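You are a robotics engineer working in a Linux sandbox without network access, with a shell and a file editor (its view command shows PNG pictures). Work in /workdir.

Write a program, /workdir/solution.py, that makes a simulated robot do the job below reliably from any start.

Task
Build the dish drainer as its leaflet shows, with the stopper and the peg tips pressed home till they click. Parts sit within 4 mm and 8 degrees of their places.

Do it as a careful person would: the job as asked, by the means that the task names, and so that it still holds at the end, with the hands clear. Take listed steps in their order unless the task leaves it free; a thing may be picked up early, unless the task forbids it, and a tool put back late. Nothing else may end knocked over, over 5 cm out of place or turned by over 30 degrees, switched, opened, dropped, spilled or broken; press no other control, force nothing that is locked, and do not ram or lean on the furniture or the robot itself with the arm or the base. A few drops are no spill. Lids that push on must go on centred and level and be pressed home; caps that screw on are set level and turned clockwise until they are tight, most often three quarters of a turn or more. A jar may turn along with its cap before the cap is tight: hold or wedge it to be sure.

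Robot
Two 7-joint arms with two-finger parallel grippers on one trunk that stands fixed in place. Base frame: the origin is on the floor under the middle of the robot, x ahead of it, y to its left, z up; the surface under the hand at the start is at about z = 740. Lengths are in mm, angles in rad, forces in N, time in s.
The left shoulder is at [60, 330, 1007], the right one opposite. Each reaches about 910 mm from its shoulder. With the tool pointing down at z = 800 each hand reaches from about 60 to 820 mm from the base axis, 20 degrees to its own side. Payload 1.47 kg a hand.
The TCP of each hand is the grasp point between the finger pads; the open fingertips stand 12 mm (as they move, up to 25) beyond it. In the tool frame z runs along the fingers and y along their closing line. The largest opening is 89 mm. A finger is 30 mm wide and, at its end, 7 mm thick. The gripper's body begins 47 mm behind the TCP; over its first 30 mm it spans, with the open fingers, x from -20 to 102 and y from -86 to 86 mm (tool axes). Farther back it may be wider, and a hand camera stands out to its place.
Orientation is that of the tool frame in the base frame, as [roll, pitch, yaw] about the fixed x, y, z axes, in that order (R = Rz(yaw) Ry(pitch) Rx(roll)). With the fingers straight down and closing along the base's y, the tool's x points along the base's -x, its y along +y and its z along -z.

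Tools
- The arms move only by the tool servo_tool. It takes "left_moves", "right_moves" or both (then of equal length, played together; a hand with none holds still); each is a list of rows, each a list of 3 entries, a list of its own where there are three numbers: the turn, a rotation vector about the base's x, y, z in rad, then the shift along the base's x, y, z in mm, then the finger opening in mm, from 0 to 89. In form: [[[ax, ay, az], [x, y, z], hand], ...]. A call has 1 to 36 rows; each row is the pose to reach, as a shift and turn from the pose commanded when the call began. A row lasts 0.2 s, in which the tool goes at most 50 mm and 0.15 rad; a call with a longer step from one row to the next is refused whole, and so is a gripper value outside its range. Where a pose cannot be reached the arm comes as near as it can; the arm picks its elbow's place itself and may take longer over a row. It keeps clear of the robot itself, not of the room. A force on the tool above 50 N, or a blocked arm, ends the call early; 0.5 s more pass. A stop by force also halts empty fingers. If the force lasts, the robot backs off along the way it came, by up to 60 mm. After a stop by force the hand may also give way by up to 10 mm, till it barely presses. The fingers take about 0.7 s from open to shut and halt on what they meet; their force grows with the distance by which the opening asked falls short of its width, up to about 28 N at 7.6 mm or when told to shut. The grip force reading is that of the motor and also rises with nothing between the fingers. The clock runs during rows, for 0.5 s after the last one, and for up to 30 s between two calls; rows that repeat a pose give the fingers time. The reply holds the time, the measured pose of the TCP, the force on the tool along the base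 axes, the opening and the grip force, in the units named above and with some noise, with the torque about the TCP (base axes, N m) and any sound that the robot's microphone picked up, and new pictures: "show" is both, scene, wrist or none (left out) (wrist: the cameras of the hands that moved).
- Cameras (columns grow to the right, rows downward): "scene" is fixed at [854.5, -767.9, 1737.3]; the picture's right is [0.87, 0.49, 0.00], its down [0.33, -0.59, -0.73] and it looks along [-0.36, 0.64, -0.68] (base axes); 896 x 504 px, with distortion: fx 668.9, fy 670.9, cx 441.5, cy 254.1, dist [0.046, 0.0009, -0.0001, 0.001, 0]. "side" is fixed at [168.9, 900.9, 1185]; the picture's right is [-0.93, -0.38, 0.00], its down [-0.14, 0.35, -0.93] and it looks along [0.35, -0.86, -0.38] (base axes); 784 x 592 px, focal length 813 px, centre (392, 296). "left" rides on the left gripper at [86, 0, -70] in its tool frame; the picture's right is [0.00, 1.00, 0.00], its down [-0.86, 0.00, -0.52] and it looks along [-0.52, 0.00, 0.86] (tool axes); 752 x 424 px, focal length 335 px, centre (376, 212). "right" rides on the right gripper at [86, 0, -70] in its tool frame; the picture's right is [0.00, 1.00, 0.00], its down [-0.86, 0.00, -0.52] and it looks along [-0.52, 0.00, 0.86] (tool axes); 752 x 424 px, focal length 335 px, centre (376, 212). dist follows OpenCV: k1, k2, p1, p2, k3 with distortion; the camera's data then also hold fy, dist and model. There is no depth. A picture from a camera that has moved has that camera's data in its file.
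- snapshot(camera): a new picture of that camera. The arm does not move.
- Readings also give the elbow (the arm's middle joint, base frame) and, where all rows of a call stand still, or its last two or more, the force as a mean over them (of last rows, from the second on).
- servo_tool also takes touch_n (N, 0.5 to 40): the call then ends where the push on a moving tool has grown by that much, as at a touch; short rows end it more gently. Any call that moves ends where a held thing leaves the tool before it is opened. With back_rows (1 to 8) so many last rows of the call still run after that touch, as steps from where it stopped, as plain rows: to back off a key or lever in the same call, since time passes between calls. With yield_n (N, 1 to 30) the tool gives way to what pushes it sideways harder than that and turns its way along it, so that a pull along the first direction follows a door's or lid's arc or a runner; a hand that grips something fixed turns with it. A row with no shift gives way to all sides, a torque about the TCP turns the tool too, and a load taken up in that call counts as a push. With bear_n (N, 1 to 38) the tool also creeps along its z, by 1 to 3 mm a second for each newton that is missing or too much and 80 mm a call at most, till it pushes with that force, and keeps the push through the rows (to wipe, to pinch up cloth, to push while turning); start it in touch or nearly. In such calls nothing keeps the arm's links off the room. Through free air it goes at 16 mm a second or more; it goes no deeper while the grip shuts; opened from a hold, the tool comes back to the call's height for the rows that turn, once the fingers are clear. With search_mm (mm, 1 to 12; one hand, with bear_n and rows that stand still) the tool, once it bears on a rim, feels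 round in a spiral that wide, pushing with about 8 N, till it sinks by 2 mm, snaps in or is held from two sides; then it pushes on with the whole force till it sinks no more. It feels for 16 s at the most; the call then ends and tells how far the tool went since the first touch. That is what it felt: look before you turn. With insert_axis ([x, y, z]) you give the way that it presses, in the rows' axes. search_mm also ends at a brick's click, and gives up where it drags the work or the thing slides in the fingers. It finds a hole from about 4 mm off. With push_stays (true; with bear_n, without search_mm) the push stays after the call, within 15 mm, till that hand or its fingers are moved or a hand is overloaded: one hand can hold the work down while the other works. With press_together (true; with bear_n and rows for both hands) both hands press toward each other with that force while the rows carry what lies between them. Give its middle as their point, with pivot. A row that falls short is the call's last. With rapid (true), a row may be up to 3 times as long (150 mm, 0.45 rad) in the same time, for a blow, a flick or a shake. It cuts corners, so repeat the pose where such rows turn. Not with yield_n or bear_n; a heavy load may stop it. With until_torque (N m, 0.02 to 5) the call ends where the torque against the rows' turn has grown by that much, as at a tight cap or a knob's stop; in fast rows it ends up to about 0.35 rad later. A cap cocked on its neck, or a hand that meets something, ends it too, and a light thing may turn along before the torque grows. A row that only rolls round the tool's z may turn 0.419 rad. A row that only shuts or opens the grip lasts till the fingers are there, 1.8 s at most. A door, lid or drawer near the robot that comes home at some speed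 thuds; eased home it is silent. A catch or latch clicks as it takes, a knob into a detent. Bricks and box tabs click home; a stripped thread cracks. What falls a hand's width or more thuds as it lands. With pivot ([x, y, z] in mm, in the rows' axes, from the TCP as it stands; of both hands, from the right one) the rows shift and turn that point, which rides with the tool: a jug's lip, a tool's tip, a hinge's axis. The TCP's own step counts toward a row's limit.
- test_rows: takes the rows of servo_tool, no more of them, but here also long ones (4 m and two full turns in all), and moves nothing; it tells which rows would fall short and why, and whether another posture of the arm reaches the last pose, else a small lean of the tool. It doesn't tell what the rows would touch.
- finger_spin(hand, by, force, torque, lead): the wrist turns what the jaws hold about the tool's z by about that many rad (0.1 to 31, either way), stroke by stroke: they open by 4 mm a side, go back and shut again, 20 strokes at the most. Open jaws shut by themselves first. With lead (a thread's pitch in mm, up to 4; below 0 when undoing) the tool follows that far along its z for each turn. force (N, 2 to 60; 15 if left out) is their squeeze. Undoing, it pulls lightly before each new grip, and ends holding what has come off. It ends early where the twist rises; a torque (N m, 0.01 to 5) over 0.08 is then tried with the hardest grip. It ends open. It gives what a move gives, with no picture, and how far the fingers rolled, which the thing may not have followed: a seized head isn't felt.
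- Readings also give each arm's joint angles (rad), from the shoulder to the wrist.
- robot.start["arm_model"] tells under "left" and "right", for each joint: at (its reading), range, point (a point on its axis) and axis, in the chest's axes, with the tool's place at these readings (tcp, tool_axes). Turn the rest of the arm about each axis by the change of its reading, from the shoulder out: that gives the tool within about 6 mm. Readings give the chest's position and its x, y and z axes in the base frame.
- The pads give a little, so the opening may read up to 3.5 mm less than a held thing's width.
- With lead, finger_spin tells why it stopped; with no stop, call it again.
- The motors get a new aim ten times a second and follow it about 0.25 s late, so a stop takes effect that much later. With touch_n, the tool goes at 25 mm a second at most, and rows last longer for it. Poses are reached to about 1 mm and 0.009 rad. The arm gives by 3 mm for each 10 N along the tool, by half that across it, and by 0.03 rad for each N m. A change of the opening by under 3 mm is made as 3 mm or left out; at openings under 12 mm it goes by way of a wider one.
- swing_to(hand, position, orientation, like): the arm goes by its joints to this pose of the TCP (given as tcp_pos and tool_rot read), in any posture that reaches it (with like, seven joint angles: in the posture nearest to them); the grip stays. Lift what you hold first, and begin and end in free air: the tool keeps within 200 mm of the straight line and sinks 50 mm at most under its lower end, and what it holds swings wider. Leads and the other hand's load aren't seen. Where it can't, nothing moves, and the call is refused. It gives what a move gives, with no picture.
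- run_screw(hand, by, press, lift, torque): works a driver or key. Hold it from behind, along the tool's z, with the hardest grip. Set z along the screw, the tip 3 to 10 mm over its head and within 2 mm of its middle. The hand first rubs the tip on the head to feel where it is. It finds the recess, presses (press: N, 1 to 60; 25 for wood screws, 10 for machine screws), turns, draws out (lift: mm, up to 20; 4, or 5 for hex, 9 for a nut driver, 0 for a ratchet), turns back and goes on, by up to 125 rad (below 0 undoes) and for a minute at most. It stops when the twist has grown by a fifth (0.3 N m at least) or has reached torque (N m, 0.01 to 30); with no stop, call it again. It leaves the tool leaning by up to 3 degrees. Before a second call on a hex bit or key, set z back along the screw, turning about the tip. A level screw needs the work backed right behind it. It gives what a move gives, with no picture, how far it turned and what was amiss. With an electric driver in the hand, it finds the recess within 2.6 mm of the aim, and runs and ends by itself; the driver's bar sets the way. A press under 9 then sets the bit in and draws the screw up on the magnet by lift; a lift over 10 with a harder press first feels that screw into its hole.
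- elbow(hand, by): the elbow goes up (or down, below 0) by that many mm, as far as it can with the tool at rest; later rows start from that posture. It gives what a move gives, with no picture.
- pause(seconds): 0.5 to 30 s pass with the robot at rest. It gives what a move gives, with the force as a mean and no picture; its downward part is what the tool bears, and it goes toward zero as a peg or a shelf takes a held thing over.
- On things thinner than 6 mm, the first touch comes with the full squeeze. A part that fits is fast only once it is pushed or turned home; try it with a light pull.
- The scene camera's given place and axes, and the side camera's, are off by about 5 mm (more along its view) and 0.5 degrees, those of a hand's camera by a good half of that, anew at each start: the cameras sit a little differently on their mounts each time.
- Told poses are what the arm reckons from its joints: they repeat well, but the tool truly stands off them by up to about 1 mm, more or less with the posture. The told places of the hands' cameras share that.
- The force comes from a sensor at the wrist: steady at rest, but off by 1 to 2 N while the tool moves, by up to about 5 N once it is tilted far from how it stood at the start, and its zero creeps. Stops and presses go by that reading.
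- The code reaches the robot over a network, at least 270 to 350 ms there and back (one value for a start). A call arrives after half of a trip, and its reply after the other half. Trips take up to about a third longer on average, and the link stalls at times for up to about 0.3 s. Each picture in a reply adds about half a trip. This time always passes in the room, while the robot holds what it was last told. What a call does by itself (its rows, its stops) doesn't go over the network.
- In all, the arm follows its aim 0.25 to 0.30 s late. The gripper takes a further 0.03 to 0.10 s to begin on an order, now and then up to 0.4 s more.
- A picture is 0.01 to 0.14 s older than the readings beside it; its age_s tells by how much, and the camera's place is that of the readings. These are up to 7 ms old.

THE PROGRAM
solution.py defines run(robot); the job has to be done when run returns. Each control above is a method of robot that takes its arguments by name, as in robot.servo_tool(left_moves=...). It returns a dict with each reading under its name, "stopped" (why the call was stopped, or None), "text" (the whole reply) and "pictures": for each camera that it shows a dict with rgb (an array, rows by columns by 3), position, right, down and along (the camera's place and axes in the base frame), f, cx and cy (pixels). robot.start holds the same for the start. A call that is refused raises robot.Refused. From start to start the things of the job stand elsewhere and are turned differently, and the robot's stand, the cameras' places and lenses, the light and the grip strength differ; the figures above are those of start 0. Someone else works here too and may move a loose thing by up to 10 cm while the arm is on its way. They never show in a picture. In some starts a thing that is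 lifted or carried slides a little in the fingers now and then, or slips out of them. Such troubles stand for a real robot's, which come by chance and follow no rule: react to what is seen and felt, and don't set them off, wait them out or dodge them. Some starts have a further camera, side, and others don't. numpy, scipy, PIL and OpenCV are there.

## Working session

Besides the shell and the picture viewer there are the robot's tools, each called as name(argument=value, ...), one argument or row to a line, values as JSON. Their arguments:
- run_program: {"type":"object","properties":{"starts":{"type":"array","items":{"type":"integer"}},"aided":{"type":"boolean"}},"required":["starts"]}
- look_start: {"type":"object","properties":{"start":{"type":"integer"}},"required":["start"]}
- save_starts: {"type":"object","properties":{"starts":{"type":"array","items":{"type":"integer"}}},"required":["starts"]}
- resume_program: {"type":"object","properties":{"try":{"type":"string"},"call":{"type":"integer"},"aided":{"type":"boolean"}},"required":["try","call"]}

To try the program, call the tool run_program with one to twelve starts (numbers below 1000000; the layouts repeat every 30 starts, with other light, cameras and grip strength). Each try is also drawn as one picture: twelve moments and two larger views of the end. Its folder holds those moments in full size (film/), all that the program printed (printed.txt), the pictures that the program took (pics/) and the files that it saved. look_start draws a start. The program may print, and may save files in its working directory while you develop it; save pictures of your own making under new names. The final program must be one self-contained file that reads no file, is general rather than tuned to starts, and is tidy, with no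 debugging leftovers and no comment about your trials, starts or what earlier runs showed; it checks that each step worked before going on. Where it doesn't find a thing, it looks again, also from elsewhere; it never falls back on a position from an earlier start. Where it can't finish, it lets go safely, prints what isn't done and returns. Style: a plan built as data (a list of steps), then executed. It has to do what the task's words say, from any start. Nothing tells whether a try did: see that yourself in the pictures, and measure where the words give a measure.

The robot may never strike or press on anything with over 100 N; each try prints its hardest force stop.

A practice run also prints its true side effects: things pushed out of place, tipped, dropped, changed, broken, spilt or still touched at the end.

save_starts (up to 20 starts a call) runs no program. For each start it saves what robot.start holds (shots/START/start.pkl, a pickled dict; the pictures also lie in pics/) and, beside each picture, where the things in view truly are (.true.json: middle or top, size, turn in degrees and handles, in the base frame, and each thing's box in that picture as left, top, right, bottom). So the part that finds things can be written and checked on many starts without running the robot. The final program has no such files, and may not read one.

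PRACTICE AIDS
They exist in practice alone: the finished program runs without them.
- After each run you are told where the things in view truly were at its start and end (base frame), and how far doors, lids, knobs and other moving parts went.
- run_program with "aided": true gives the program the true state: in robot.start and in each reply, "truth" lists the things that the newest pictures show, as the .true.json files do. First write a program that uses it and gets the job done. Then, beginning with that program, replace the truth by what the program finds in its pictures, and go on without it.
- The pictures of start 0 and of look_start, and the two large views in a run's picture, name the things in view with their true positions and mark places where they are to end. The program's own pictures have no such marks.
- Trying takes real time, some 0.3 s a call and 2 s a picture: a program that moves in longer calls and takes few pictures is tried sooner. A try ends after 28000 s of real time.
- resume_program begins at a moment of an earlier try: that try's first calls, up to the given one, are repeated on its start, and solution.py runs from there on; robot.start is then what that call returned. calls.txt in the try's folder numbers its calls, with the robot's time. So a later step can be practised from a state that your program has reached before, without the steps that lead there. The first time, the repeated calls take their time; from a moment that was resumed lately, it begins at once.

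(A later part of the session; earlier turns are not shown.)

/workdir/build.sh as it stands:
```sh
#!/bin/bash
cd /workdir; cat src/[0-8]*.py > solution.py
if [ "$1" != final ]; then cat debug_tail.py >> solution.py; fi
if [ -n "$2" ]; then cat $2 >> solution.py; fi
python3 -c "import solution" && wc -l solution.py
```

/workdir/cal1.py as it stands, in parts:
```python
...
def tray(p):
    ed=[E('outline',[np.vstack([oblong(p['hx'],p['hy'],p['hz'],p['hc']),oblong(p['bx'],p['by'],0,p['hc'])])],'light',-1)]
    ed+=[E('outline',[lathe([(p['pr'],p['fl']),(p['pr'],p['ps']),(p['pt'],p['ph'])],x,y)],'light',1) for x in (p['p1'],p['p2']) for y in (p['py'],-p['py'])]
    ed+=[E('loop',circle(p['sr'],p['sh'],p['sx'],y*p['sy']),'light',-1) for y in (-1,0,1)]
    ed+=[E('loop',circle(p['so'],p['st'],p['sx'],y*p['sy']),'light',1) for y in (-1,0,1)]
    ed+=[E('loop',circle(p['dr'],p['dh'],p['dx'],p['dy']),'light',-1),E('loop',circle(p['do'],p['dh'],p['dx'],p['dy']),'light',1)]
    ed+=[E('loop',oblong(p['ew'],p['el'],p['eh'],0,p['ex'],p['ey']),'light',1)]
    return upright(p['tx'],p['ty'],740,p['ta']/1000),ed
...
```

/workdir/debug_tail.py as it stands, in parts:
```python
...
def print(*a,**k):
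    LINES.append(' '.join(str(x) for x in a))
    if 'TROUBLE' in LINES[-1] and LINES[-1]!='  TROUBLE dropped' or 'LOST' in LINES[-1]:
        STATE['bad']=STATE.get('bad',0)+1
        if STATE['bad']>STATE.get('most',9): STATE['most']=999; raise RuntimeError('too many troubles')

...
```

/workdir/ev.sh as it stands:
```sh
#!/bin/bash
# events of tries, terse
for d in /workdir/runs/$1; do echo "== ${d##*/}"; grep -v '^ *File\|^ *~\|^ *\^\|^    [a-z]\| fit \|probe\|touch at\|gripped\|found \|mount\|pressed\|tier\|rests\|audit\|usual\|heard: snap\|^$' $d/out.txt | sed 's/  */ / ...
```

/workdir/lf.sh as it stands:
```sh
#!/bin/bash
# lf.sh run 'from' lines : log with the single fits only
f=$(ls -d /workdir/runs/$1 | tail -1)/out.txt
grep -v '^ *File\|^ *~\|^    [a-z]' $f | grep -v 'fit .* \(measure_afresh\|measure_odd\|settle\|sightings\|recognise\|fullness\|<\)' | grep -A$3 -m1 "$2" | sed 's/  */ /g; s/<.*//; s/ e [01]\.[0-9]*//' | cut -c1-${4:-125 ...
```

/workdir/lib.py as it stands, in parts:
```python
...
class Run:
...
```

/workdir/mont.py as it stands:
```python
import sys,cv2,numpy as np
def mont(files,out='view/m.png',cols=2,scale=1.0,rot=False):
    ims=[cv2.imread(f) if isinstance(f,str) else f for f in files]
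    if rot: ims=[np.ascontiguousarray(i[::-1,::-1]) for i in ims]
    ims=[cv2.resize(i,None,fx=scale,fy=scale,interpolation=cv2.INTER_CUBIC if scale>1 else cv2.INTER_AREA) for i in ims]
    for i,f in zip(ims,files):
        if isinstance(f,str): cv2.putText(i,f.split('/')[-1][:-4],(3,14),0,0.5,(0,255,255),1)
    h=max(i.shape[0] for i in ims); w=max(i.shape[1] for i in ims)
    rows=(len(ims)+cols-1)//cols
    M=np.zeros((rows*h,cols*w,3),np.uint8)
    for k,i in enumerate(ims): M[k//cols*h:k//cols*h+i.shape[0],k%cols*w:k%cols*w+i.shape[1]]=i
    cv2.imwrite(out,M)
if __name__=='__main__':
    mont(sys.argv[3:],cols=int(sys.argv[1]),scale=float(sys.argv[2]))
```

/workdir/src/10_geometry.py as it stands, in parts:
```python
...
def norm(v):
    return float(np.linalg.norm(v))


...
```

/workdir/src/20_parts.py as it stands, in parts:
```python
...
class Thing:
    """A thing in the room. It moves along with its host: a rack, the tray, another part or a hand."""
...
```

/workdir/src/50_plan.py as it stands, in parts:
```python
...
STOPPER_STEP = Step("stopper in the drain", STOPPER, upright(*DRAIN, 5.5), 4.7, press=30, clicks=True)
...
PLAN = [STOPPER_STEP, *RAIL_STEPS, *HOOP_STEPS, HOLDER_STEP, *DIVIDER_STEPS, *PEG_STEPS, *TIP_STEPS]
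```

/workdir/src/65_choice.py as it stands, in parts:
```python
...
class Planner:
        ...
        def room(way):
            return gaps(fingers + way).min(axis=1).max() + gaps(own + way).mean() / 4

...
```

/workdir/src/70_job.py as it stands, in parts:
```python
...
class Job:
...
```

```bash
cd /workdir && ./ev.sh '029*' 130 3000; ./lf.sh '029*' 'rail' 70
```

```text
== 029_start17
rail 1| TROUBLE the rail is not where it was| tray [552.2 65.3 740.4 -89.9 0.1] 0.92 1975| inspected [464.7 77. 756.2 85.9 86.3] 0.9 705 flat 0.86| FOUND rail [464.3 77. 755.1 -94.1 90. ] None|rail 1| pick left PUSH [13. 26. 0.] [70.9 31.2 39.4 0. 90. ] 24.0 -27 pass| tray [552.1 65.4 740.3 -90. 0.1] 0.89 1971| inspected [489.8 102.5 756.8 74.7 87.3] 0.65 736 flat 0.71| FOUND rail [489.5 102.4 755.8 74.7 90. ] None|rail 1| pick right ODD [75. 19. 10. -0. 90.] 11.7 75 pass| odd [-0.4 -0.4 0.4 0. 0.9 0.1] 0.36 131| afresh 1 [ 0.7 0.3 -0.7 -0. 0. 0. ] 0.63 0.66| afresh 1 [ 1.1 0.3 -1. -0. 0. 0. ] 0.62 0.66| afresh 1 [ 1.1 0.3 -0.9 -0. -0.3 0. ] 0.63 0.67| TROUBLE the rail does not go home| tray [552.4 65.3 740.5 -89.9 0.1] 0.92 1952| inspected [602. 162.4 775.1 90.2 1.4] 0.86 987 flat 0.86| FOUND rail [602.2 162.4 775.1 90.2 0. ] None|rail 1| afresh 1 [-0.1 0.3 -0.4 -0. -0. 0.1] 0.83 0.89| afresh 1 [-0.3 0.3 -0.2 -0. -0.2 0. ] 0.82 0.87| afresh 1 [-0.2 0.3 -0.2 -0. -0.4 0. ] 0.82 0.86| TROUBLE the rail does not go home| tray [552.3 65.2 740.2 -90. 0.1] 0.88 1933| inspected [602.2 162.8 774.7 -89.8 0.5] 0.88 985 flat 0.88| FOUND rail [602.2 162.8 774.7 -89.8 0. ] None|rail 1| afresh 1 [-0.2 0.3 0.3 -0. -0.2 0. ] 0.8 0.84| afresh 1 [-0.2 0.3 0.3 -0. -0.2 0. ] 0.79 0.82| afresh 1 [-0.2 0.3 0.3 -0. -0.3 0. ] 0.8 0.82| TROUBLE the rail does not go home| tray [552.1 65.3 740.4 -89.9 0.1] 0.9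 1951| inspected [602.9 162.8 774.7 -90.1 0.9] 0.88 984 flat 0.88| FOUND rail [603. 162.8 774.7 -90.1 0. ] None|rail 1| afresh 1 [ 0.2 0.3 -0. -0. -0.1 0.1] 0.84 0.89| afresh 1 [ 0.2 0.3 -0.1 -0. -0.1 0. ] 0.83 0.88| afresh 1 [ 0.2 0.3 -0.1 -0. -0.3 0. ] 0.83 0.88| TROUBLE the rail does not go home|cpu 419.2 calls 709|

 found rail [604.5 129.4 740.2 89.9 0. ]
 found rail [465.5 90.8 740. 85.9 0. ]
 mount [ 1.86 2.68 7.2 2.37 -3.25 -4.57]
 mount [-1.51 -2.22 3.73 3.78 3.3 3.84]
rail 1 on its pins
 pick left usual [ 0. 0. 29. 0. 180.] 17.5 -94 
 #130 fit rail [465.6 91.8 740.2 -94.2 0. ] d=[-1. -0. 0.2] [ 0. -0. -0.1] sup 0.40 n 284 confirm
 TROUBLE the rail is not where it was
 tray [552.2 65.3 740.4 -89.9 0.1] 0.92 1975
 tier 8 [464.9 77.2 756.9 -94.1 94.7] 0.88 637
 inspected [464.7 77. 756.2 85.9 86.3] 0.9 705 flat 0.86
 FOUND rail [464.3 77. 755.1 -94.1 90. ] None
rail 1 on its pins
 pick left PUSH [13. 26. 0.] [70.9 31.2 39.4 0. 90. ] 24.0 -27 pass
 #184 fit rail [474.7 75.4 755.2 -94.2 90. ] d=[ 0.9 0.1 -0.5] [-0. -0. -0.] sup 0.94 n 225 confirm
 tray [552.1 65.4 740.3 -90. 0.1] 0.89 1971
 inspected [489.8 102.5 756.8 74.7 87.3] 0.65 736 flat 0.71
 FOUND rail [489.5 102.4 755.8 74.7 90. ] None
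rail 1 on its pins
 pick right ODD [75. 19. 10. -0. 90.] 11.7 75 pass
 #244 fit rail [480.1 104.9 755.8 74.6 90. ] d=[0. 0. 0.2] [ 0. -0.1 -0. ] sup 0.74 n 195 confirm
 #247 fit rail [480.3 104.9 755.8 74.6 90. ] d=[ 0. -0. 0.3] [ 0. 0. -0.] sup 0.50 n 158 confirm
 gripped 19.9 [-0.3 0.5 0.2]
 odd [-0.4 -0.4 0.4 0. 0.9 0.1] 0.36 131
 pick left usual [ 0. 0. 29. 0. 180.] 6.2 -14 
 #258 fit rail [420.9 -0.9 883.4 -0.4 38. ] d=[ 5.8 1.2 -1. ] [-0.1 0.7 0. ] sup 0.84 n 236 confirm
 #261 fit rail [420.8 -0.8 883.7 -0.3 38.1] d=[-0. -0.1 0.3] [ 0.1 -0.1 0. ] sup 0.82 n 189 confirm
 gripped 19.9 [ 0.3 0. -0.5]
 #271 fit tray [551.7 65.5 740.2 -89.9 0.1] d=[-0.1 -0.3 0. ] [-0. 0. 0.] sup 0.93 n 33 follow_tray
 #271 fit rail [601.4 132.4 784.3 -90.1 0.2] d=[ 0.7 -0.2 0.6] [-0. -0.2 0. ] sup 0.69 n 229 measure
 #279 fit tray [552.1 64.8 740.2 -89.9 0.1] d=[0.6 0. 0.1] [ 0. -0. -0.] sup 0.93 n 217 view_from_aside
 afresh 1 [ 0.7 0.3 -0.7 -0. 0. 0. ] 0.63 0.66
 #289 fit tray [551.9 65.2 740.1 -89.9 0.1] d=[ 0.2 -0.1 -0. ] [ 0. -0. -0.] sup 0.88 n 33 follow_tray
 #289 fit rail [601.1 133. 783.2 -90. 0.2] d=[0.1 0. 0.1] [-0. 0. -0.] sup 0.68 n 229 measure
 #297 fit tray [552. 64.6 740.2 -90. 0.1] d=[ 0.8 -0. 0. ] [ 0. -0. -0.1] sup 0.93 n 218 view_from_aside
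 afresh 1 [ 1.1 0.3 -1. -0. 0. 0. ] 0.62 0.66
 #307 fit tray [551.9 65.5 740.2 -89.8 0.1] d=[-0.1 -0.1 0.1] [-0. 0. 0.1] sup 0.87 n 33 follow_tray
 #307 fit rail [601.6 133.1 784. -89.5 0.2] d=[-0.2 0. -0.1] [-0. 0.2 -0. ] sup 0.68 n 229 measure
 #315 fit tray [552. 64.5 740.1 -90.1 0.1] d=[ 0.9 -0. 0. ] [ 0. -0. -0.2] sup 0.93 n 219 view_from_aside
 afresh 1 [ 1.1 0.3 -0.9 -0. -0.3 0. ] 0.63 0.67
 #325 fit tray [551.7 65.3 740.1 -89.9 0.1] d=[ 0.1 -0.4 -0. ] [-0. -0. -0.] sup 0.88 n 36 follow_tray
 #325 fit rail [601.5 132.9 783.7 -89.5 0.1] d=[0.1 0. 0.1] [-0. -0. -0.] sup 0.68 n 228 measure
 TROUBLE the rail does not go home
 tray [552.4 65.3 740.5 -89.9 0.1] 0.92 1952
 tier 6 [602.1 162.7 774.5 90.3 0.2] 0.67 917
 inspected [602. 162.4 775.1 90.2 1.4] 0.86 987 flat 0.86
 FOUND rail [602.2 162.4 775.1 90.2 0. ] None
rail 1 on its pins
 pick left usual [ 0. 0. 29. 0. 180.] 3.7 -90 
 #386 fit rail [601.9 162.1 765.2 -89.8 0. ] d=[ 0.3 -0.3 0. ] [ 0. -0. 0.] sup 0.95 n 282 confirm
 #389 fit rail [602. 162. 765.2 -89.7 0. ] d=[0.1 0.1 0. ] [-0. 0. 0.] sup 0.87 n 257 confirm
 gripped 19.9 [-0.2 0.3 -0.5]
 #396 fit tray [551.6 65.8 739.9 -89.8 0.1] d=[-0.3 -0.3 0. ] [-0. 0. 0.] sup 0.90 n 34 follow_tray
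 #396 fit rail [601.2 133.2 784.1 -89.8 0.2] d=[-0.1 -0.3 0.4] [-0. 0.1 -0. ] sup 0.85 n 231 measure
 #404 fit tray [552.3 64.4 740.1 -90.1 0.1] d=[1.1 0.4 0.2] [ 0. -0. -0.2] sup 0.93 n 217 view_from_aside
 afresh 1 [-0.1 0.3 -0.4 -0. -0. 0.1] 0.83 0.89
 #414 fit tray [552. 66.1 740. -89.8 0.1] d=[-0.6 0.1 0.1] [-0. 0. 0.] sup 0.88 n 34 follow_tray
 #414 fit rail [602.1 133. 783.6 -89.8 0.1] d=[ 0. -0. 0.1] [-0. 0. 0.] sup 0.86 n 230 measure
 #422 fit tray [552.1 64.9 740.3 -90. 0.1] d=[0.6 0.2 0.4] [ 0. -0. -0.1] sup 0.92 n 218 view_from_aside
 afresh 1 [-0.3 0.3 -0.2 -0. -0.2 0. ] 0.82 0.87
 #432 fit tray [551.9 65.8 739.9 -89.8 0.1] d=[-0.3 0. 0.1] [-0. 0. 0.] sup 0.82 n 37 follow_tray
 #432 fit rail [601.6 132.4 784.5 -89.8 0.4] d=[0.2 0. 0.2] [-0. -0.1 0. ] sup 0.86 n 230 measure
 #440 fit tray [552.1 64.4 740.1 -90.1 0.1] d=[1.1 0.2 0.2] [ 0. -0. -0.2] sup 0.93 n 216 view_from_aside
 afresh 1 [-0.2 0.3 -0.2 -0. -0.4 0. ] 0.82 0.86
 #450 fit tray [551.7 65.9 739.9 -89.9 0.1] d=[-0.4 -0.2 0. ] [-0. 0. -0.1] sup 0.90 n 35 follow_tray
 #450 fit rail [601.6 133.3 783.8 -89.8 0.1] d=[0.3 0. 0.3] [-0. -0.1 0. ] sup 0.85 n 231 measure
 TROUBLE the rail does not go home
 tray [552.3 65.2 740.2 -90. 0.1] 0.88 1933
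 inspected [602.2 162.8 774.7 -89.8 0.5] 0.88 985 flat 0.88
 FOUND rail [602.2 162.8 774.7 -89.8 0. ] None
rail 1 on its pins
```

View /workdir/runs/029_start17/film.png

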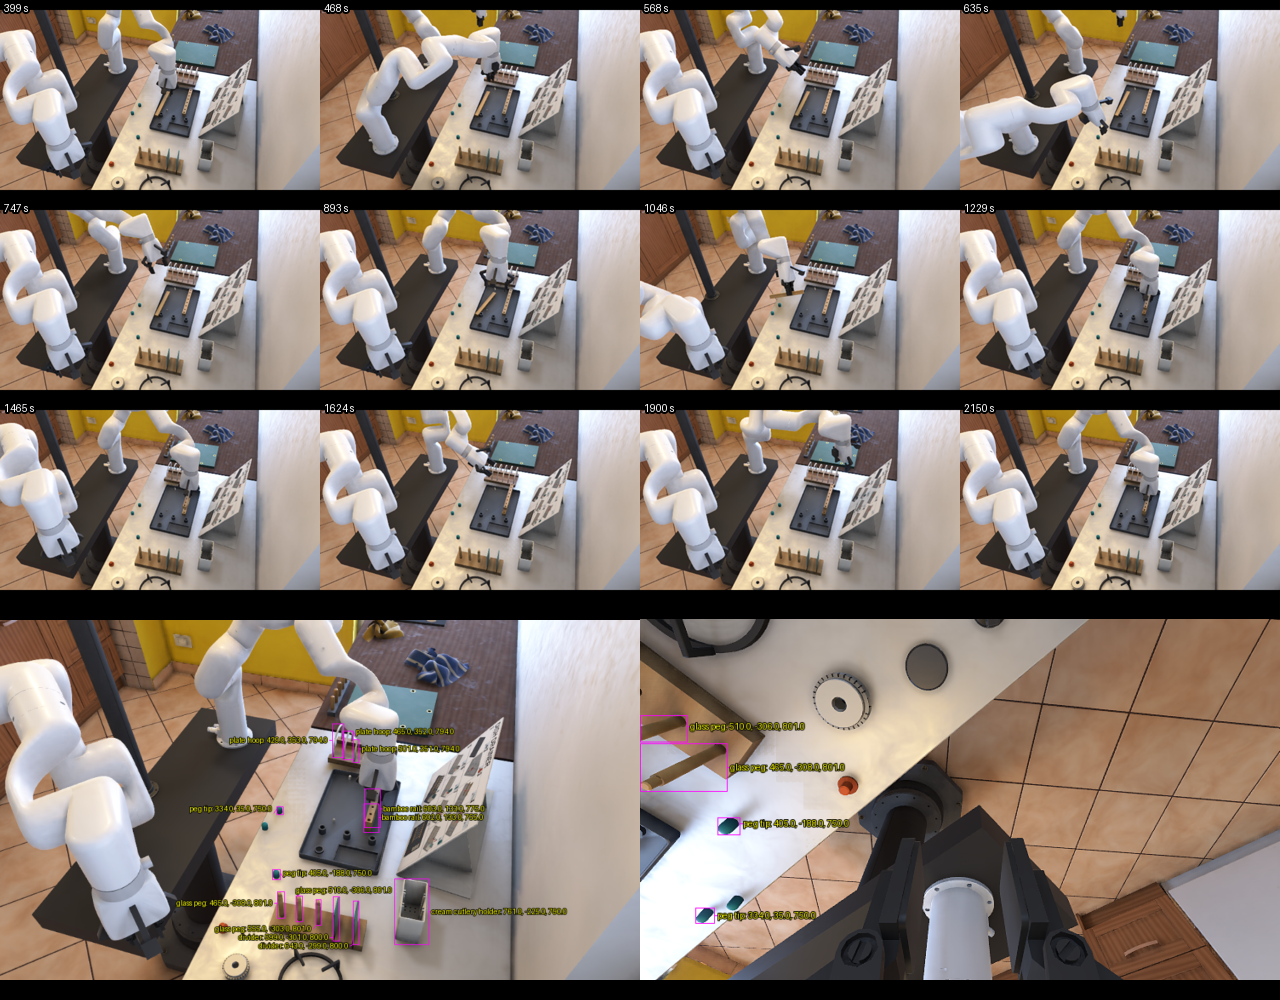

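```bash
cd /workdir && cat >> debug_tail.py <<'EOF'
def already(done):
    sv=Job.survey
    def survey(self):
        sv(self)
        for step in done:
            T=self.tray.T@step.place
            self.room.things[:]=[t for t in self.room.things if not(t.kind is step.kind and norm(t.T[:2,3]-T[:2,3])<25)]
            t=Thing(step.kind,T,self.tray); self.room.things.append(t); self.placed[step]=t
    Job.survey=survey
EOF
grep -n "INJECT\|divider\|holder" runs/025_start3/out.txt | grep -v " fit " | head -20; grep -n "#1[0-9][0-9] \|INJECT" runs/025_start3/out.txt | head -30 | cut -c1-140; echo; grep -v " fit .*\(settle\|sight\|recog\|full\)" runs/026_start25/out.txt | grep -v "found\|<" | head -50 | cut -c1-140
```

```text
7:  found holder [ 599.4 -213.2  739.9    3.6    0. ]
16:cutlery holder in its seat
29:divider 1 in the holder
37:  INJECT drop 38 49
41:  FOUND divider [ 440.8 -265.6  742.8   93.7   90. ] None
42:divider 1 in the holder
199:divider 2 in the holder
204:  FOUND divider [ 439.8 -265.7  742.2   93.8   90. ] None
205:divider 2 in the holder
210:  FOUND divider [ 439.8 -265.6  742.    93.8   90. ] None
211:divider 2 in the holder
216:  FOUND divider [ 439.8 -265.7  742.7   93.8   90. ] None
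217:divider 2 in the holder
31:    #102 fit peg block [ 426.7 -336.2  740.5    2.6    0. ] d=[-0.2  0.6  0. ] [-0.   0.  -0.2] sup 0.78 e 0.75 n 373 confirm<pick
32:    #102 fit divider   [ 470.9 -334.2  744.5  -87.1    0.6] d=[-0.   0.2 -0. ] [0.6 0.  0.3] sup 0.81 e 0.96 n 98 confirm<pick
33:    #105 fit peg block [ 427.1 -335.9  740.9    2.6    0. ] d=[0.4 0.3 0.3] [-0.  0. -0.] sup 0.76 e 0.72 n 369 confirm<pick
34:    #105 fit divider   [ 471.8 -333.9  744.8  -86.6    0.8] d=[ 0.1  0.5 -0.1] [0.2 0.1 0.5] sup 0.75 e 0.94 n 149 confirm<pick
36:      #111 heard: thud
37:  INJECT drop 38 49
44:    #154 fit peg block [ 426.4 -335.8  740.6    2.8    0. ] d=[0.1 0.7 0.1] [-0.   0.  -0.1] sup 0.79 e 0.75 n 409 confirm<pick
45:    #154 fit divider   [ 516.1 -331.5  744.6  -87.1    0.5] d=[ 0.1  0.8 -0. ] [-0.5  0.1  0. ] sup 0.81 e 0.95 n 76 confirm<pick
46:    #157 fit peg block [ 426.2 -335.9  740.8    2.8    0. ] d=[-0.2 -0.   0.2] [-0.  0. -0.] sup 0.73 e 0.69 n 358 confirm<pick
47:    #157 fit divider   [ 516.4 -331.6  744.7  -86.9    0.3] d=[ 0.1  0.4 -0.1] [0.2 0.1 0.2] sup 0.92 e 0.94 n 148 confirm<pick
49:    #164 fit tray      [501.1  15.7 740.2 -89.9   0. ] d=[-0.2  0.4  0.1] [-0.  -0.  -0.1] sup 0.84 e 0.83 n 277 follow_tray<measure<line
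50:    #164 fit holder    [ 544.2 -125.4  745.1    0.3    0.9] d=[ 0.1 -0.1  0. ] [0.  0.2 0. ] sup 0.77 e 0.67 n 314 measure<line_up
51:    #164 fit divider   [ 562.2 -125.4  870.3   90.3    0.8] d=[ 0.  -0.2  0.1] [ 0.  -0.1 -0. ] sup 0.95 e 0.94 n 106 measure<line_up<put
52:    #166 fit tray      [501.   15.4 740.3 -89.9   0. ] d=[ 0.2 -0.1  0.1] [-0. -0. -0.] sup 0.85 e 0.83 n 292 follow_tray<measure<line_up
53:    #166 fit holder    [ 544.  -125.5  745.2    0.3    1. ] d=[-0.   0.1 -0.1] [-0.1  0.1 -0. ] sup 0.71 e 0.63 n 338 measure<line_up
54:    #166 fit divider   [ 562.3 -125.5  847.9   90.3    0.8] d=[-0.  -0.1 -0.2] [ 0. -0. -0.] sup 0.94 e 0.79 n 107 measure<line_up<put
56:    #175 fit tray      [501.2  15.6 740.  -90.    0. ] d=[-0.2  0.2 -0.3] [-0. -0. -0.] sup 0.90 e 0.87 n 121 view_from_aside<measure_afr
57:    #180 fit divider   [561.6 -96.4 895.3  90.3  14.8] d=[-7.5 -0.3 -1.4] [-0.   2.3 -0.1] sup 0.45 e 0.13 n 237 measure_afresh<put<_dput
58:    #180 fit divider   [ 561.6 -100.9  894.5   90.3   12.3] d=[-6.  -0.3 -1.3] [-0.   1.7 -0. ] sup 0.48 e 0.17 n 230 measure_afresh<put<
59:    #180 fit divider   [ 561.6 -107.6  892.8   90.3    8.7] d=[-6.8 -0.3 -1.8] [-0.   2.3 -0. ] sup 0.53 e 0.26 n 218 measure_afresh<put<
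60:    #180 fit divider   [ 561.6 -125.   890.9   90.3    0.8] d=[-18.2  -0.2  -1.5] [ 0.   8.7 -0.1] sup 0.92 e 0.82 n 195 measure_afresh<p
61:    #180 fit divider   [ 561.6 -125.1  890.9   90.3    0.9] d=[-12.2  -0.2  -2.3] [ 0.   5.8 -0.1] sup 0.92 e 0.82 n 194 measure_afresh<p
62:    #180 fit divider   [ 561.6 -125.2  890.9   90.2    0.9] d=[-6.1 -0.2 -2.8] [ 0.   2.9 -0.1] sup 0.92 e 0.82 n 194 measure_afresh<put<
63:    #180 fit divider   [ 561.6 -125.3  890.9   90.2    1. ] d=[-0.1 -0.2 -2.9] [ 0.  -0.  -0.1] sup 0.92 e 0.79 n 194 measure_afresh<put<
64:    #180 fit divider   [ 561.6 -125.4  890.9   90.2    1.1] d=[ 5.9 -0.2 -2.8] [ 0.  -2.9 -0. ] sup 0.92 e 0.79 n 194 measure_afresh<put<
65:    #180 fit divider   [ 561.6 -125.5  890.9   90.2    1.2] d=[12.  -0.2 -2.4] [ 0.  -5.9 -0. ] sup 0.92 e 0.79 n 193 measure_afresh<put<
66:    #180 fit divider   [ 561.6 -125.6  890.9   90.2    1.2] d=[18.  -0.2 -1.6] [ 0.  -8.8 -0. ] sup 0.92 e 0.79 n 193 measure_afresh<put<
67:    #180 fit divider   [ 561.5 -143.9  894.7   90.3   11.3] d=[ 5.4 -0.  -0.9] [ 0.1 -1.7  0. ] sup 0.56 e 0.46 n 171 measure_afresh<put<
68:    #180 fit divider   [ 561.5 -147.8  896.    90.3   13.4] d=[ 7.3 -0.  -0.3] [ 0.1 -2.6  0. ] sup 0.52 e 0.37 n 164 measure_afresh<put<
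69:    #180 fit divider   [ 561.6 -155.6  898.1   90.3   17.2] d=[ 5.2 -0.1 -0.2] [ 0.1 -1.8  0. ] sup 0.44 e 0.22 n 155 measure_afresh<put<

  mount [ 2.36 -2.36  1.88  2.72 -3.16  3.13]
  mount [-0.91  1.3  -5.24 -1.03  8.03 -3.84]
stopper in the drain
  pick right usual [ -1.7   0.   37.7   0.  170. ] 1.4 15 
  gripped 13.1 [-0.2  0.1 -0.1]
      #85 STOP: stopped in row 7 (right hand): the held thing left the tool; the commanded pose is now the measured one
  TROUBLE the right hand was stopped on its way
   tier 7 [557.3 -83.7 760.    2.5  43.7] 0.91 90
   inspected [557.  -83.5 759.7 124.6  44. ] 0.92 165 flat 0.58
  FOUND stopper [557.  -83.5 759.7 124.6  44. ] None
stopper in the drain
  pick right ODD [ -16.5  -13.8   36.1 -140.1  150. ] 14.5 -6 
  gripped 13.1 [-0.1  0.4  0. ]
      #138 STOP: stopped in row 5 (right hand): the held thing left the tool; the commanded pose is now the measured one
  TROUBLE the stopper has left the fingers
   tier 6 [609.1 -92.6 756.2  61.5 116.2] 0.81 96
   inspected [609.  -92.5 756.2  88.7 115.8] 0.91 189 flat 0.49
  FOUND stopper [609.  -92.5 756.2  88.7 115.8] None
stopper in the drain
  TROUBLE no part or no grasp
      #179 TEST right hand would fall short: row 2 (row 2: joint 3, 5 at its end (1 is at the shoulder); short by 6.0 mm and 0.07 rad; anoth
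   inspected [609.  -92.4 755.6  88.9 115.3] 0.87 190 flat 0.48
  FOUND stopper [609.  -92.4 755.6  88.9 115.3] None
stopper in the drain
  TROUBLE no part or no grasp
      #219 TEST right hand would fall short: row 2 (row 2: joint 3, 5 at its end (1 is at the shoulder); short by 6.0 mm and 0.07 rad; anoth
   inspected [609.  -92.4 755.8  32.5 115.6] 0.9 188 flat 0.48
  FOUND stopper [609.  -92.4 755.8  32.5 115.6] None
stopper in the drain
  TROUBLE no part or no grasp
      #258 TEST right hand would fall short: row 2 (row 2: joint 3, 5 at its end (1 is at the shoulder); short by 6.0 mm and 0.07 rad; anoth
   inspected [608.9 -92.3 755.8  88.9 115.2] 0.88 193 flat 0.47
  FOUND stopper [608.9 -92.3 755.8  88.9 115.2] None
stopper in the drain
  TROUBLE no part or no grasp
      #298 TEST right hand would fall short: row 2 (row 2: joint 3, 5 at its end (1 is at the shoulder); short by 6.0 mm and 0.07 rad; anoth
   inspected [609.  -92.4 756.2  88.7 115.5] 0.88 192 flat 0.47
  FOUND stopper [609.  -92.4 756.2  88.7 115.5] None
rail 1 on its pins
  pick left usual [  0.   0.  29.   0. 180.] 4.0 -100 
  gripped 20.0 [0.  0.3 0.1]
  probe False -1.8 [-0.1  0.2 -0.5] [-0.  -0.2]
  afresh 1 [ 0.8  0.1 -0.2 -0.   0.4  0. ] 0.79 0.82
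  probe False -2.2 [-0.2 -0.1 -0.6] [ 0.2 -0.2]
  touch at -0.0 [-0.4  0.1  0.2] [ 0.3 -0.1]
  rests [ 0.3  0.2 -0.4] [-0.2 -0.1 -0. ] 0.95
rail 2 on its pins
  pick left usual [  0.   0.  29.   0. 180.] 3.8 -84 
  gripped 20.0 [-0.1  0.3 -0.1]
  probe True -5.1 [-0.4  0.3 -0.6] [0. 0.]
```

```bash
cd /workdir && cat > exp6.py <<'EOF'
PLAN[:]=[STOPPER_STEP]; STATE['most']=4
EOF
./build.sh dbg exp6.py; sed -n 140,150p runs/026_start25/calls.txt
```

```text
2151 solution.py
140 315.2 s snapshot
141 317.1 s servo_tool
142 319.3 s servo_tool
143 320.8 s servo_tool
144 321.2 s test_rows
145 323.0 s servo_tool
146 328.7 s servo_tool
147 329.1 s snapshot
148 329.6 s test_rows
149 333.9 s servo_tool
150 335.1 s servo_tool
```

resume_program(
  try="026_start25",
  call=145,
)

```text
start 25: the program ran to its end; ended at 2675 s after 1061 calls; force stops 0; side effects: none; picture: runs/030_start25/film.png
truly, at the start (base frame, mm): bamboo rail middle [475.0, 247.0, 750.0], turned -100.0 degrees; bamboo rail middle [505.0, -66.0, 750.0], turned -84.0 degrees; plate hoop middle [588.0, 360.0, 794.0], turned -7.0 degrees; plate hoop middle [624.0, 356.0, 794.0], turned -7.0 degrees; plate hoop middle [659.0, 351.0, 794.0], turned -7.0 degrees; plate hoop middle [695.0, 347.0, 794.0], turned -7.0 degrees; plate hoop middle [731.0, 342.0, 794.0], turned -7.0 degrees; plate hoop middle [767.0, 338.0, 794.0], turned -7.0 degrees; glass peg middle [743.0, -283.0, 801.0], turned 91.0 degrees; glass peg middle [698.0, -284.0, 801.0], turned 91.0 degrees; glass peg middle [653.0, -284.0, 801.0], turned 91.0 degrees; cream cutlery holder middle [684.0, -186.0, 790.0], turned -71.0 degrees; divider middle [787.0, -283.0, 800.0], turned -89.0 degrees; divider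 middle [832.0, -282.0, 800.0], turned -89.0 degrees; peg tip middle [896.0, -133.0, 750.0], turned -41.0 degrees; peg tip middle [515.0, 114.0, 750.0], turned 94.0 degrees
truly, at the end (base frame, mm): bamboo rail middle [475.0, 247.0, 750.0], turned -100.0 degrees; bamboo rail middle [505.0, -66.0, 750.0], turned -84.0 degrees; plate hoop middle [588.0, 360.0, 794.0], turned -7.0 degrees; plate hoop middle [624.0, 356.0, 794.0], turned -7.0 degrees; plate hoop middle [659.0, 351.0, 794.0], turned -7.0 degrees; plate hoop middle [695.0, 347.0, 794.0], turned -7.0 degrees; plate hoop middle [731.0, 342.0, 794.0], turned -7.0 degrees; plate hoop middle [767.0, 338.0, 794.0], turned -7.0 degrees; glass peg middle [743.0, -283.0, 801.0], turned 91.0 degrees; glass peg middle [698.0, -284.0, 801.0], turned 91.0 degrees; glass peg middle [653.0, -284.0, 801.0], turned 91.0 degrees; cream cutlery holder middle [684.0, -186.0, 790.0], turned -71.0 degrees; divider middle [787.0, -283.0, 800.0], turned -89.0 degrees; divider middle [832.0, -282.0, 800.0], turned -89.0 degrees; peg tip middle [896.0, -133.0, 750.0], turned -41.0 degrees; peg tip middle [515.0, 114.0, 750.0], turned 94.0 degrees
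 cpu 220.3 calls 1058 undone [] 3 troubles
```

```bash
cd /workdir; ./ev.sh '030*' 130 4000
```

```text
== 030_start25
stopper| TROUBLE the stopper is not where it was| tray [651.5 64.8 740.4 -89.9 0.1] 0.9 2093| inspected [608.8 -92.5 757.3 32.4 115.6] 0.77 189 flat 0.45| FOUND stopper [608.8 -92.5 757.3 32.4 115.6] None|stopper| pick right PUSH [ 6. 34. 0.] [-37.7 19.8 28.1 -48.5 64.4] 64.6 80 pass| tray [651.6 65. 740.1 -89.9 0.1] 0.89 2077| inspected [611.7 -89.4 756.8 60.5 115.8] 0.83 186 flat 0.47| FOUND stopper [611.7 -89.4 756.8 60.5 115.8] None|stopper| pick right PUSH [ 8. 28. 0.] [-41.4 3.7 27.7 83.7 64.2] 74.3 -16 pass| tray [651.5 65. 740.5 -90. 0.1] 0.89 2072| inspected [612. -88.6 757.4 89.7 115.6] 0.79 185 flat 0.49| FOUND stopper [612. -88.6 757.4 89.7 115.6] None|stopper| pick right PUSH [11. 53. 0.] [-41.4 -2.9 27.9 -0. 64.4] 84.6 78 pass| tray [651.5 64.9 740.1 -90. 0.1] 0.89 2082| inspected [615.8 -73.6 756.5 60.7 116. ] 0.81 186 flat 0.48| FOUND stopper [615.8 -73.6 756.5 60.7 116. ] None|stopper| pick right PUSH [-13. 93. 0.] [-39.5 16.9 27.4 73.3 64. ] 79.1 8 pass| tray [651.4 65. 740.4 -89.9 0.1] 0.91 2099| inspected [617.1 -71.3 756.1 62.7 117.3] 0.77 181 flat 0.46| FOUND stopper [617.1 -71.3 756.1 62.7 117.3] None|stopper| pick right PUSH [-22. 26. 0.] [-36. 30.6 19.3 55.7 62.7] 90.1 40 pass| tray [651.5 64.8 740.1 -90. 0.1] 0.91 2093| inspected [621.5 -74.7 756.3 60. 115.7] 0.81 189 flat 0.47| FOUND stopper [621.5 -74.7 756.3 60. 115.7] None|stopper| pick right PUSH [ 3. 19. 0.] [-41.3 12.5 26.9 80.8 64.3] 114.2 -10 pass| #471 TEST right hand  joint 6 at its end | TROUBLE the right hand fell short of its aim| tray [651.6 64.9 740.3 -90. 0.1] 0.91 2073| inspected [621.7 -74.7 756. 31.7 116.3] 0.88 190 flat 0.49| FOUND stopper [621.7 -74.7 756.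 31.7 116.3] None|stopper| pick left PUSH [ 3. -24. 0.] [ -8.3 -23.5 -23.2 106.2 63.7] 121.7 -83 pass| tray [651.4 65.1 740.4 -89.9 0.1] 0.91 2073| inspected [622.4 -88.1 755.5 60.7 116. ] 0.82 174 flat 0.48| FOUND stopper [622.4 -88.1 755.5 60.7 116. ] None|stopper| pick right PUSH [-15. 103. 0.] [-43. 17.5 25.7 -46.3 64. ] 136.1 98 pass| tray [651.4 65.1 739.8 -89.9 0.1] 0.89 2078| inspected [622.3 -86. 755.9 61.5 116.8] 0.8 186 flat 0.47| FOUND stopper [622.3 -86. 755.9 61.5 116.8] None|stopper| pick right PUSH [-14. 103. 0.] [-43.2 17.3 25.1 -45.2 63.2] 131.1 98 pass| tray [651.6 64.9 740.1 -90. 0.1] 0.9 2086| inspected [618. -81.7 756.2 60.4 115.6] 0.76 185 flat 0.47| FOUND stopper [618. -81.7 756.2 60.4 115.6] None| tray [651.5 65. 740.1 -89.9 0.1] 0.91 2076|stopper| pick right PUSH [-10. 99. 0.] [-39.7 16.3 27.6 -46.2 64.4] 140.0 96 pass| tray [651.6 65. 740. -89.9 0.1] 0.9 2090| inspected [620. -79.9 756.3 90.1 115.7] 0.86 184 flat 0.44| FOUND stopper [620. -79.9 756.3 90.1 115.7] None|stopper| pick right PUSH [-20. 39. 0.] [-44.3 14.3 25.4 78. 64.3] 150.0 27 pass| #817 STOP: stopped in row 3 (right hand): the held thing left the tool; the commanded pose is now the measured one| tray [651.6 64.9 740.3 -89.9 0.1] 0.91 2094| inspected [623.4 -49.9 759.2 -0.2 48.1] 0.87 179 flat 0.51| FOUND stopper [623.4 -49.9 759.2 -0.2 48.1] None|stopper| pick right PUSH [-9. 48. 0.] [-12.5 -38.3 23.2 97.3 131.9] 174.1 100 pass| #875 TEST right hand  joint 6, 7 at its end | TROUBLE the right hand fell short of its aim| tray [651.6 65.3 740.4 -89.9 0.1] 0.91 2077| inspected [623.2 -49.8 759.2 -0.2 47.9] 0.8 179 flat 0.51| FOUND stopper [623.2 -49.8 759.2 -0.2 47.9] None|stopper| pick right PUSH [-9. 48. 0.] [-12.4 -38.4 23.3 -82.6 132.1] 185.1 -80 pass| tray [651.6 65.2 740.3 -89.9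 0.1] 0.93 2091| inspected [624.2 -38.9 759. 57.6 48.6] 0.74 176 flat 0.48| FOUND stopper [624.2 -38.9 759. 57.6 48.6] None|stopper| pick right ODD [-20.6 13.7 28. -33.6 130. ] 22.2 12 | afresh 0 [ 0.7 0. 0.2 -0. 0.7 0. ] 0.91 0.89| tray [642.5 61.9 740.2 -92. 0.1] 0.9 1896|The dish drainer is built.|cpu 220.3 calls 1058|
```

```bash
cd /workdir && cat calls.py t16.py; grep -n "PUSH\|ODD" runs/030_start25/out.txt | head -20 | cut -c1-60; tail -32 runs/030_start25/out.txt | grep -v "settle\|measure_afresh" | cut -c1-150
```

```text
from lib import *
R=Run(sys.argv[1]); a,b=int(sys.argv[2]),int(sys.argv[3])
for n,(name,k,r) in enumerate(R.log,1):
    if not a<=n<=b: continue
    if name in('snapshot','test_rows'): print(n,name,k.get('camera','')); continue
    h=k.get('hand') or ('left' if 'left_moves' in k else 'right')
    T=pose(r[h+'_tcp_pos'],Rotation.from_euler('xyz',r[h+'_tool_rot']).as_matrix())
    m=k.get(h+'_moves',[[[0]*3,[0]*3,0]])
    print(n,h[0],len(m),np.round(m[-1][1],1),np.degrees(m[-1][0]).round(1),m[-1][2],{a:b for a,b in k.items() if 'moves' not in a and name=='servo_tool'},'->',T[:3,3].round(1),round(np.degrees(heading_of(T)),1),round(180-np.degrees(lean_of(T)),1),'op',r[h+'_opening'],'F',r[h+'_ft_force'],'M',r[h+'_wrist_torque'],r.get('heard',''),(r['stopped'] or '')[:18])
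from lib import *
# t16 run n1,n2.. : plain pictures of the views nearest to those calls
R=Run(sys.argv[1]); ims=[]; sc=float(sys.argv[3]) if len(sys.argv)>3 else .55
for n in map(int,sys.argv[2].split(',')):
    k=min(R.files,key=lambda m:abs(m-n)); im=cv2.resize(cv2.imread(R.files[k]),None,fx=sc,fy=sc,interpolation=cv2.INTER_AREA)
    cv2.putText(im,str(k),(3,14),0,0.5,(0,255,255),1); ims.append(im)
mont(ims,cols=3)
25:  pick right PUSH [ 6. 34.  0.] [-37.7  19.8  28.1 -48.5 
31:  pick right PUSH [ 8. 28.  0.] [-41.4   3.7  27.7  83.7 
37:  pick right PUSH [11. 53.  0.] [-41.4  -2.9  27.9  -0.  
43:  pick right PUSH [-13.  93.   0.] [-39.5  16.9  27.4  73
49:  pick right PUSH [-22.  26.   0.] [-36.   30.6  19.3  55
56:  pick right PUSH [ 3. 19.  0.] [-41.3  12.5  26.9  80.8 
64:  pick left PUSH [  3. -24.   0.] [ -8.3 -23.5 -23.2 106.
70:  pick right PUSH [-15. 103.   0.] [-43.   17.5  25.7 -46
76:  pick right PUSH [-14. 103.   0.] [-43.2  17.3  25.1 -45
83:  pick right PUSH [-10.  99.   0.] [-39.7  16.3  27.6 -46
89:  pick right PUSH [-20.  39.   0.] [-44.3  14.3  25.4  78
97:  pick right PUSH [-9. 48.  0.] [-12.5 -38.3  23.2  97.3 
105:  pick right PUSH [-9. 48.  0.] [-12.4 -38.4  23.3 -82.6
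111:  pick right ODD [-20.6  13.7  28.  -33.6 130. ] 22.2 12
  gripped 13.1 [-0.4  0.9  2.9]
    #1014 fit tray      [651.3  65.5 740.7 -90.    0.1] d=[-0.3 -0.6  0.3] [ 0. -0. -0.] sup 0.72 e 0.68 n 460 follow_tray<measure<line_up
    #1014 fit stopper   [576.4 -77.7 776.1  44.9   0.4] d=[ 0.8 -0.6  0.2] [-0.2 -0.3 -0. ] sup 0.92 e 0.92 n 30 measure<line_up<put
    #1016 fit tray      [651.7  64.3 740.7 -90.1   0.1] d=[1.2 0.4 0. ] [ 0.   0.  -0.1] sup 0.79 e 0.75 n 431 follow_tray<measure<line_up
    #1016 fit stopper   [589.6 -75.6 754.   44.8   0.1] d=[ 0.8 -0.6  0.5] [-0.2 -0.3 -0. ] sup 0.93 e 0.93 n 30 measure<line_up<put
  probe False -1.5 [0.  1.2 0.6] [-0.5 -0.1]
  afresh 0 [ 0.7  0.   0.2 -0.   0.7  0. ] 0.91 0.89
    #1026 fit tray      [651.3  65.5 740.8 -90.    0.1] d=[-1.2 -0.4  0.1] [ 0.  -0.   0.1] sup 0.74 e 0.71 n 436 follow_tray<measure<line_up
    #1026 fit stopper   [574.6 -78.5 776.3  44.9   0.2] d=[ 0.1 -0.   0.2] [-0.1 -0.1  0. ] sup 0.93 e 0.92 n 30 measure<line_up<put
    #1028 fit tray      [651.2  65.3 741.  -90.    0.1] d=[ 0.2 -0.1  0.2] [ 0.  -0.   0.1] sup 0.78 e 0.74 n 433 follow_tray<measure<line_up
    #1028 fit stopper   [589.4 -75.1 754.7  44.9   0.2] d=[-0.   0.   0.2] [-0. -0. -0.] sup 0.92 e 0.92 n 30 measure<line_up<put
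  probe False -3.3 [-0.2  1.2  1.1] [ 0.  -0.2]
  touch at 1.2 [-0.3  0.8  2.1] [-0.2  0.1]
      #1032 heard: snap
  pressed to 0.1 [-13.3  -7.   31. ]                 snap
    #1036 fit stopper   [588.9 -75.4 746.1 -90.    0.1] d=[ 0.  -0.4 -0.5] [ 0.1  0.  -0. ] sup 0.17 e 0.22 n 40 let_go<handle
  rests [0. 0. 0.] [0. 0. 0.] 0.17
  tray [642.5  61.9 740.2 -92.    0.1] 0.9 1896
  audit stopper i 0.95 98 [ 0.1 -0.2  0.1  0.1 -0.   0. ]
The dish drainer is built.
cpu 220.3 calls 1058
```

View /workdir/runs/030_start25/film.png

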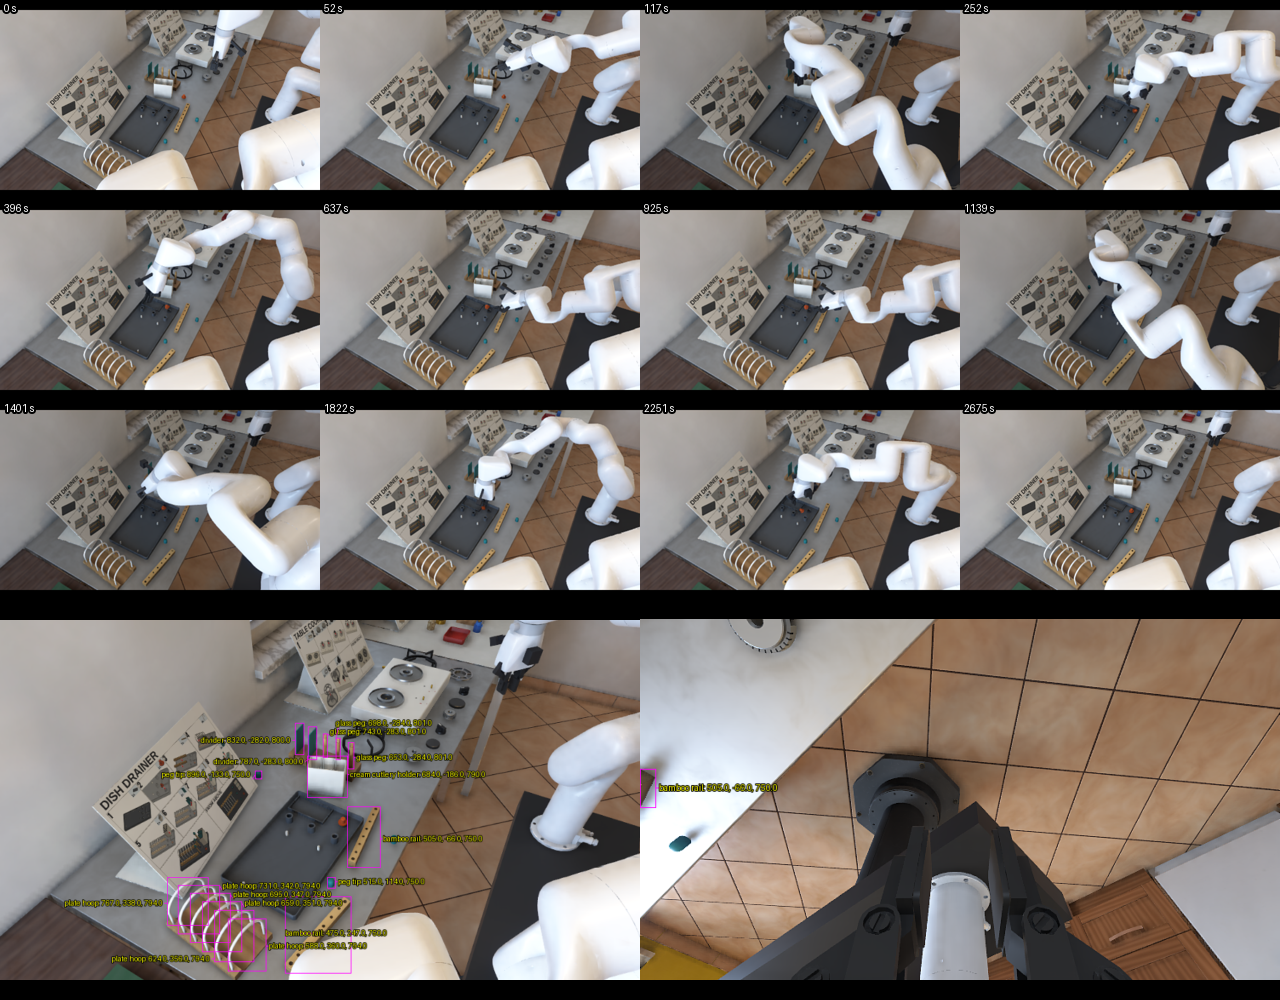

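```bash
cd /workdir && python3 calls.py '030_start25' 1029 1036 | cut -c1-230; python3 - <<'EOF'
from lib import *
R=Run('030_start25')
for n,(name,k,r) in enumerate(R.log,1):
    if name=='servo_tool' and k.get('touch_n')==6 and n<1000:
        h='left' if 'left_moves' in k else 'right'; m=k[h+'_moves']
        if abs(m[-1][1][2])<2: print(n,h,len(m),np.round(m[-1][1],1),r[h+'_tcp_pos'],r[h+'_opening'],r[h+'_ft_force'],(r['stopped'] or '')[:60])
        else: print('   down',n,np.round(m[-1][1],1),r[h+'_tcp_pos'],(r['stopped'] or '')[:30])
EOF
```

```text
1029 r 2 [ 0.2 -0.3  0.4] [ 0.  -0.   0.1] 2.0 {} -> [564.2 -80.  782. ] 11.3 49.2 op 13.6 F [0.0, 1.1, 0.5] M [-0.13, 0.08, -0.1]  
1030 r 9 [ 0.1 -0.1 -8.4] [0. 0. 0.] 2.0 {'touch_n': 3} -> [564.3 -80.2 775.4] 11.3 49.2 op 13.6 F [-0.2, 1.2, 1.1] M [-0.12, 0.06, -0.1]  stopped in row 9 (
1031 r 5 [  0.    0.  -13.4] [ 0. -0. -0.] 2.0 {'touch_n': 8} -> [564.6 -80.  775.3] 11.3 49.1 op 13.6 F [-0.3, 0.8, 2.1] M [-0.08, 0.08, -0.08]  stopped in row 3 (
1032 r 7 [0. 0. 0.] [0. 0. 0.] 2.0 {'bear_n': 30, 'insert_axis': [0, 0, -1]} -> [564.7 -80.3 773.5] 11.1 50.7 op 13.6 F [-13.3, -7.0, 31.0] M [-0.04, -0.27, -0.17] snap 
1033 r 4 [0. 0. 0.] [0. 0. 0.] 27.0 {} -> [564.3 -80.3 773.7] 11.0 50.4 op 26.9 F [0.3, 1.2, 0.5] M [-0.13, 0.09, -0.1]  
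1034 r 3 [-41.7  -8.3  34.9] [-0. -0. -0.] 27.0 {} -> [522.2 -88.9 791.9] 11.5 49.0 op 26.9 F [0.3, 0.6, 0.5] M [-0.06, 0.09, -0.04]  
1035 r 2 [ 0.7  0.3 16.5] [ 0.2 -1.6 -0.4] 27.0 {} -> [523.  -88.8 808. ] 11.0 50.4 op 26.9 F [0.2, 1.3, 0.3] M [-0.12, 0.07, -0.11]  
1036 snapshot right
   down 150 [ -0.  -0. -40.] [602.9, -126.0, 787.7] 
151 right 9 [ 5.7 33.5  0. ] [609.9, -95.9, 790.0] 6.0 [-0.5, -1.2, 2.5] stopped in row 9 (right hand): the force on the tool changed
   down 215 [ -0.   -0.1 -40. ] [602.6, -120.8, 787.3] 
216 right 8 [ 7.8 27.9  0. ] [611.0, -93.9, 789.3] 5.3 [-0.9, -0.6, 3.7] 
   down 281 [  0.   -0.  -39.9] [605.6, -120.8, 787.6] 
282 right 14 [10.9 52.9  0. ] [615.3, -81.5, 790.4] 6.4 [-1.1, -1.7, 3.9] stopped in row 13 (right hand): the force on the tool change
   down 345 [  0.   -0.  -39.9] [620.3, -107.2, 787.0] 
346 right 24 [-12.7  93.1   0. ] [616.0, -73.7, 789.2] 0.0 [-0.4, -1.0, 4.6] stopped in row 11 (right hand): the force on the tool change
   down 410 [  0.  -0. -40.] [638.7, -97.7, 790.1] 
411 right 9 [-22.  26.   0.] [617.3, -71.8, 792.1] 5.5 [0.2, -0.4, 2.9] 
   down 536 [  0.1  -0.  -40. ] [616.8, -36.4, 774.1] 
537 left 7 [  2.9 -23.8   0. ] [619.7, -59.8, 774.5] 5.5 [-0.7, 0.5, -0.2] 
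   down 598 [ -0.1  -0.1 -40.1] [628.4, -123.0, 789.7] 
599 right 26 [-14.8 102.9   0. ] [624.7, -88.8, 794.1] 5.5 [-1.1, -0.1, 1.2] stopped in row 11 (right hand): the force on the tool change
   down 664 [ -0.   -0.1 -39.9] [627.8, -120.7, 789.9] 
665 right 27 [-14. 103.   0.] [624.1, -86.3, 793.3] 5.5 [-2.1, -0.6, 3.2] stopped in row 11 (right hand): the force on the tool change
   down 748 [  0.1  -0.  -40. ] [622.5, -116.6, 787.2] 
749 right 25 [-9.6 98.5  0. ] [620.9, -90.0, 788.5] 5.5 [0.0, 0.2, 2.0] stopped in row 9 (right hand): the force on the tool changed
   down 814 [  0.1   0.1 -40. ] [635.5, -111.7, 790.7] 
815 right 11 [-19.9  39.3   0. ] [616.4, -72.4, 792.7] 6.9 [0.1, -0.2, 2.4] 
   down 940 [  0.   0. -40.] [630.5, -83.2, 782.5] 
941 right 13 [-8.9 48.2  0. ] [628.0, -67.8, 783.5] 6.9 [-0.1, 1.1, 0.0] stopped in row 6 (right hand): the force on the tool changed
```

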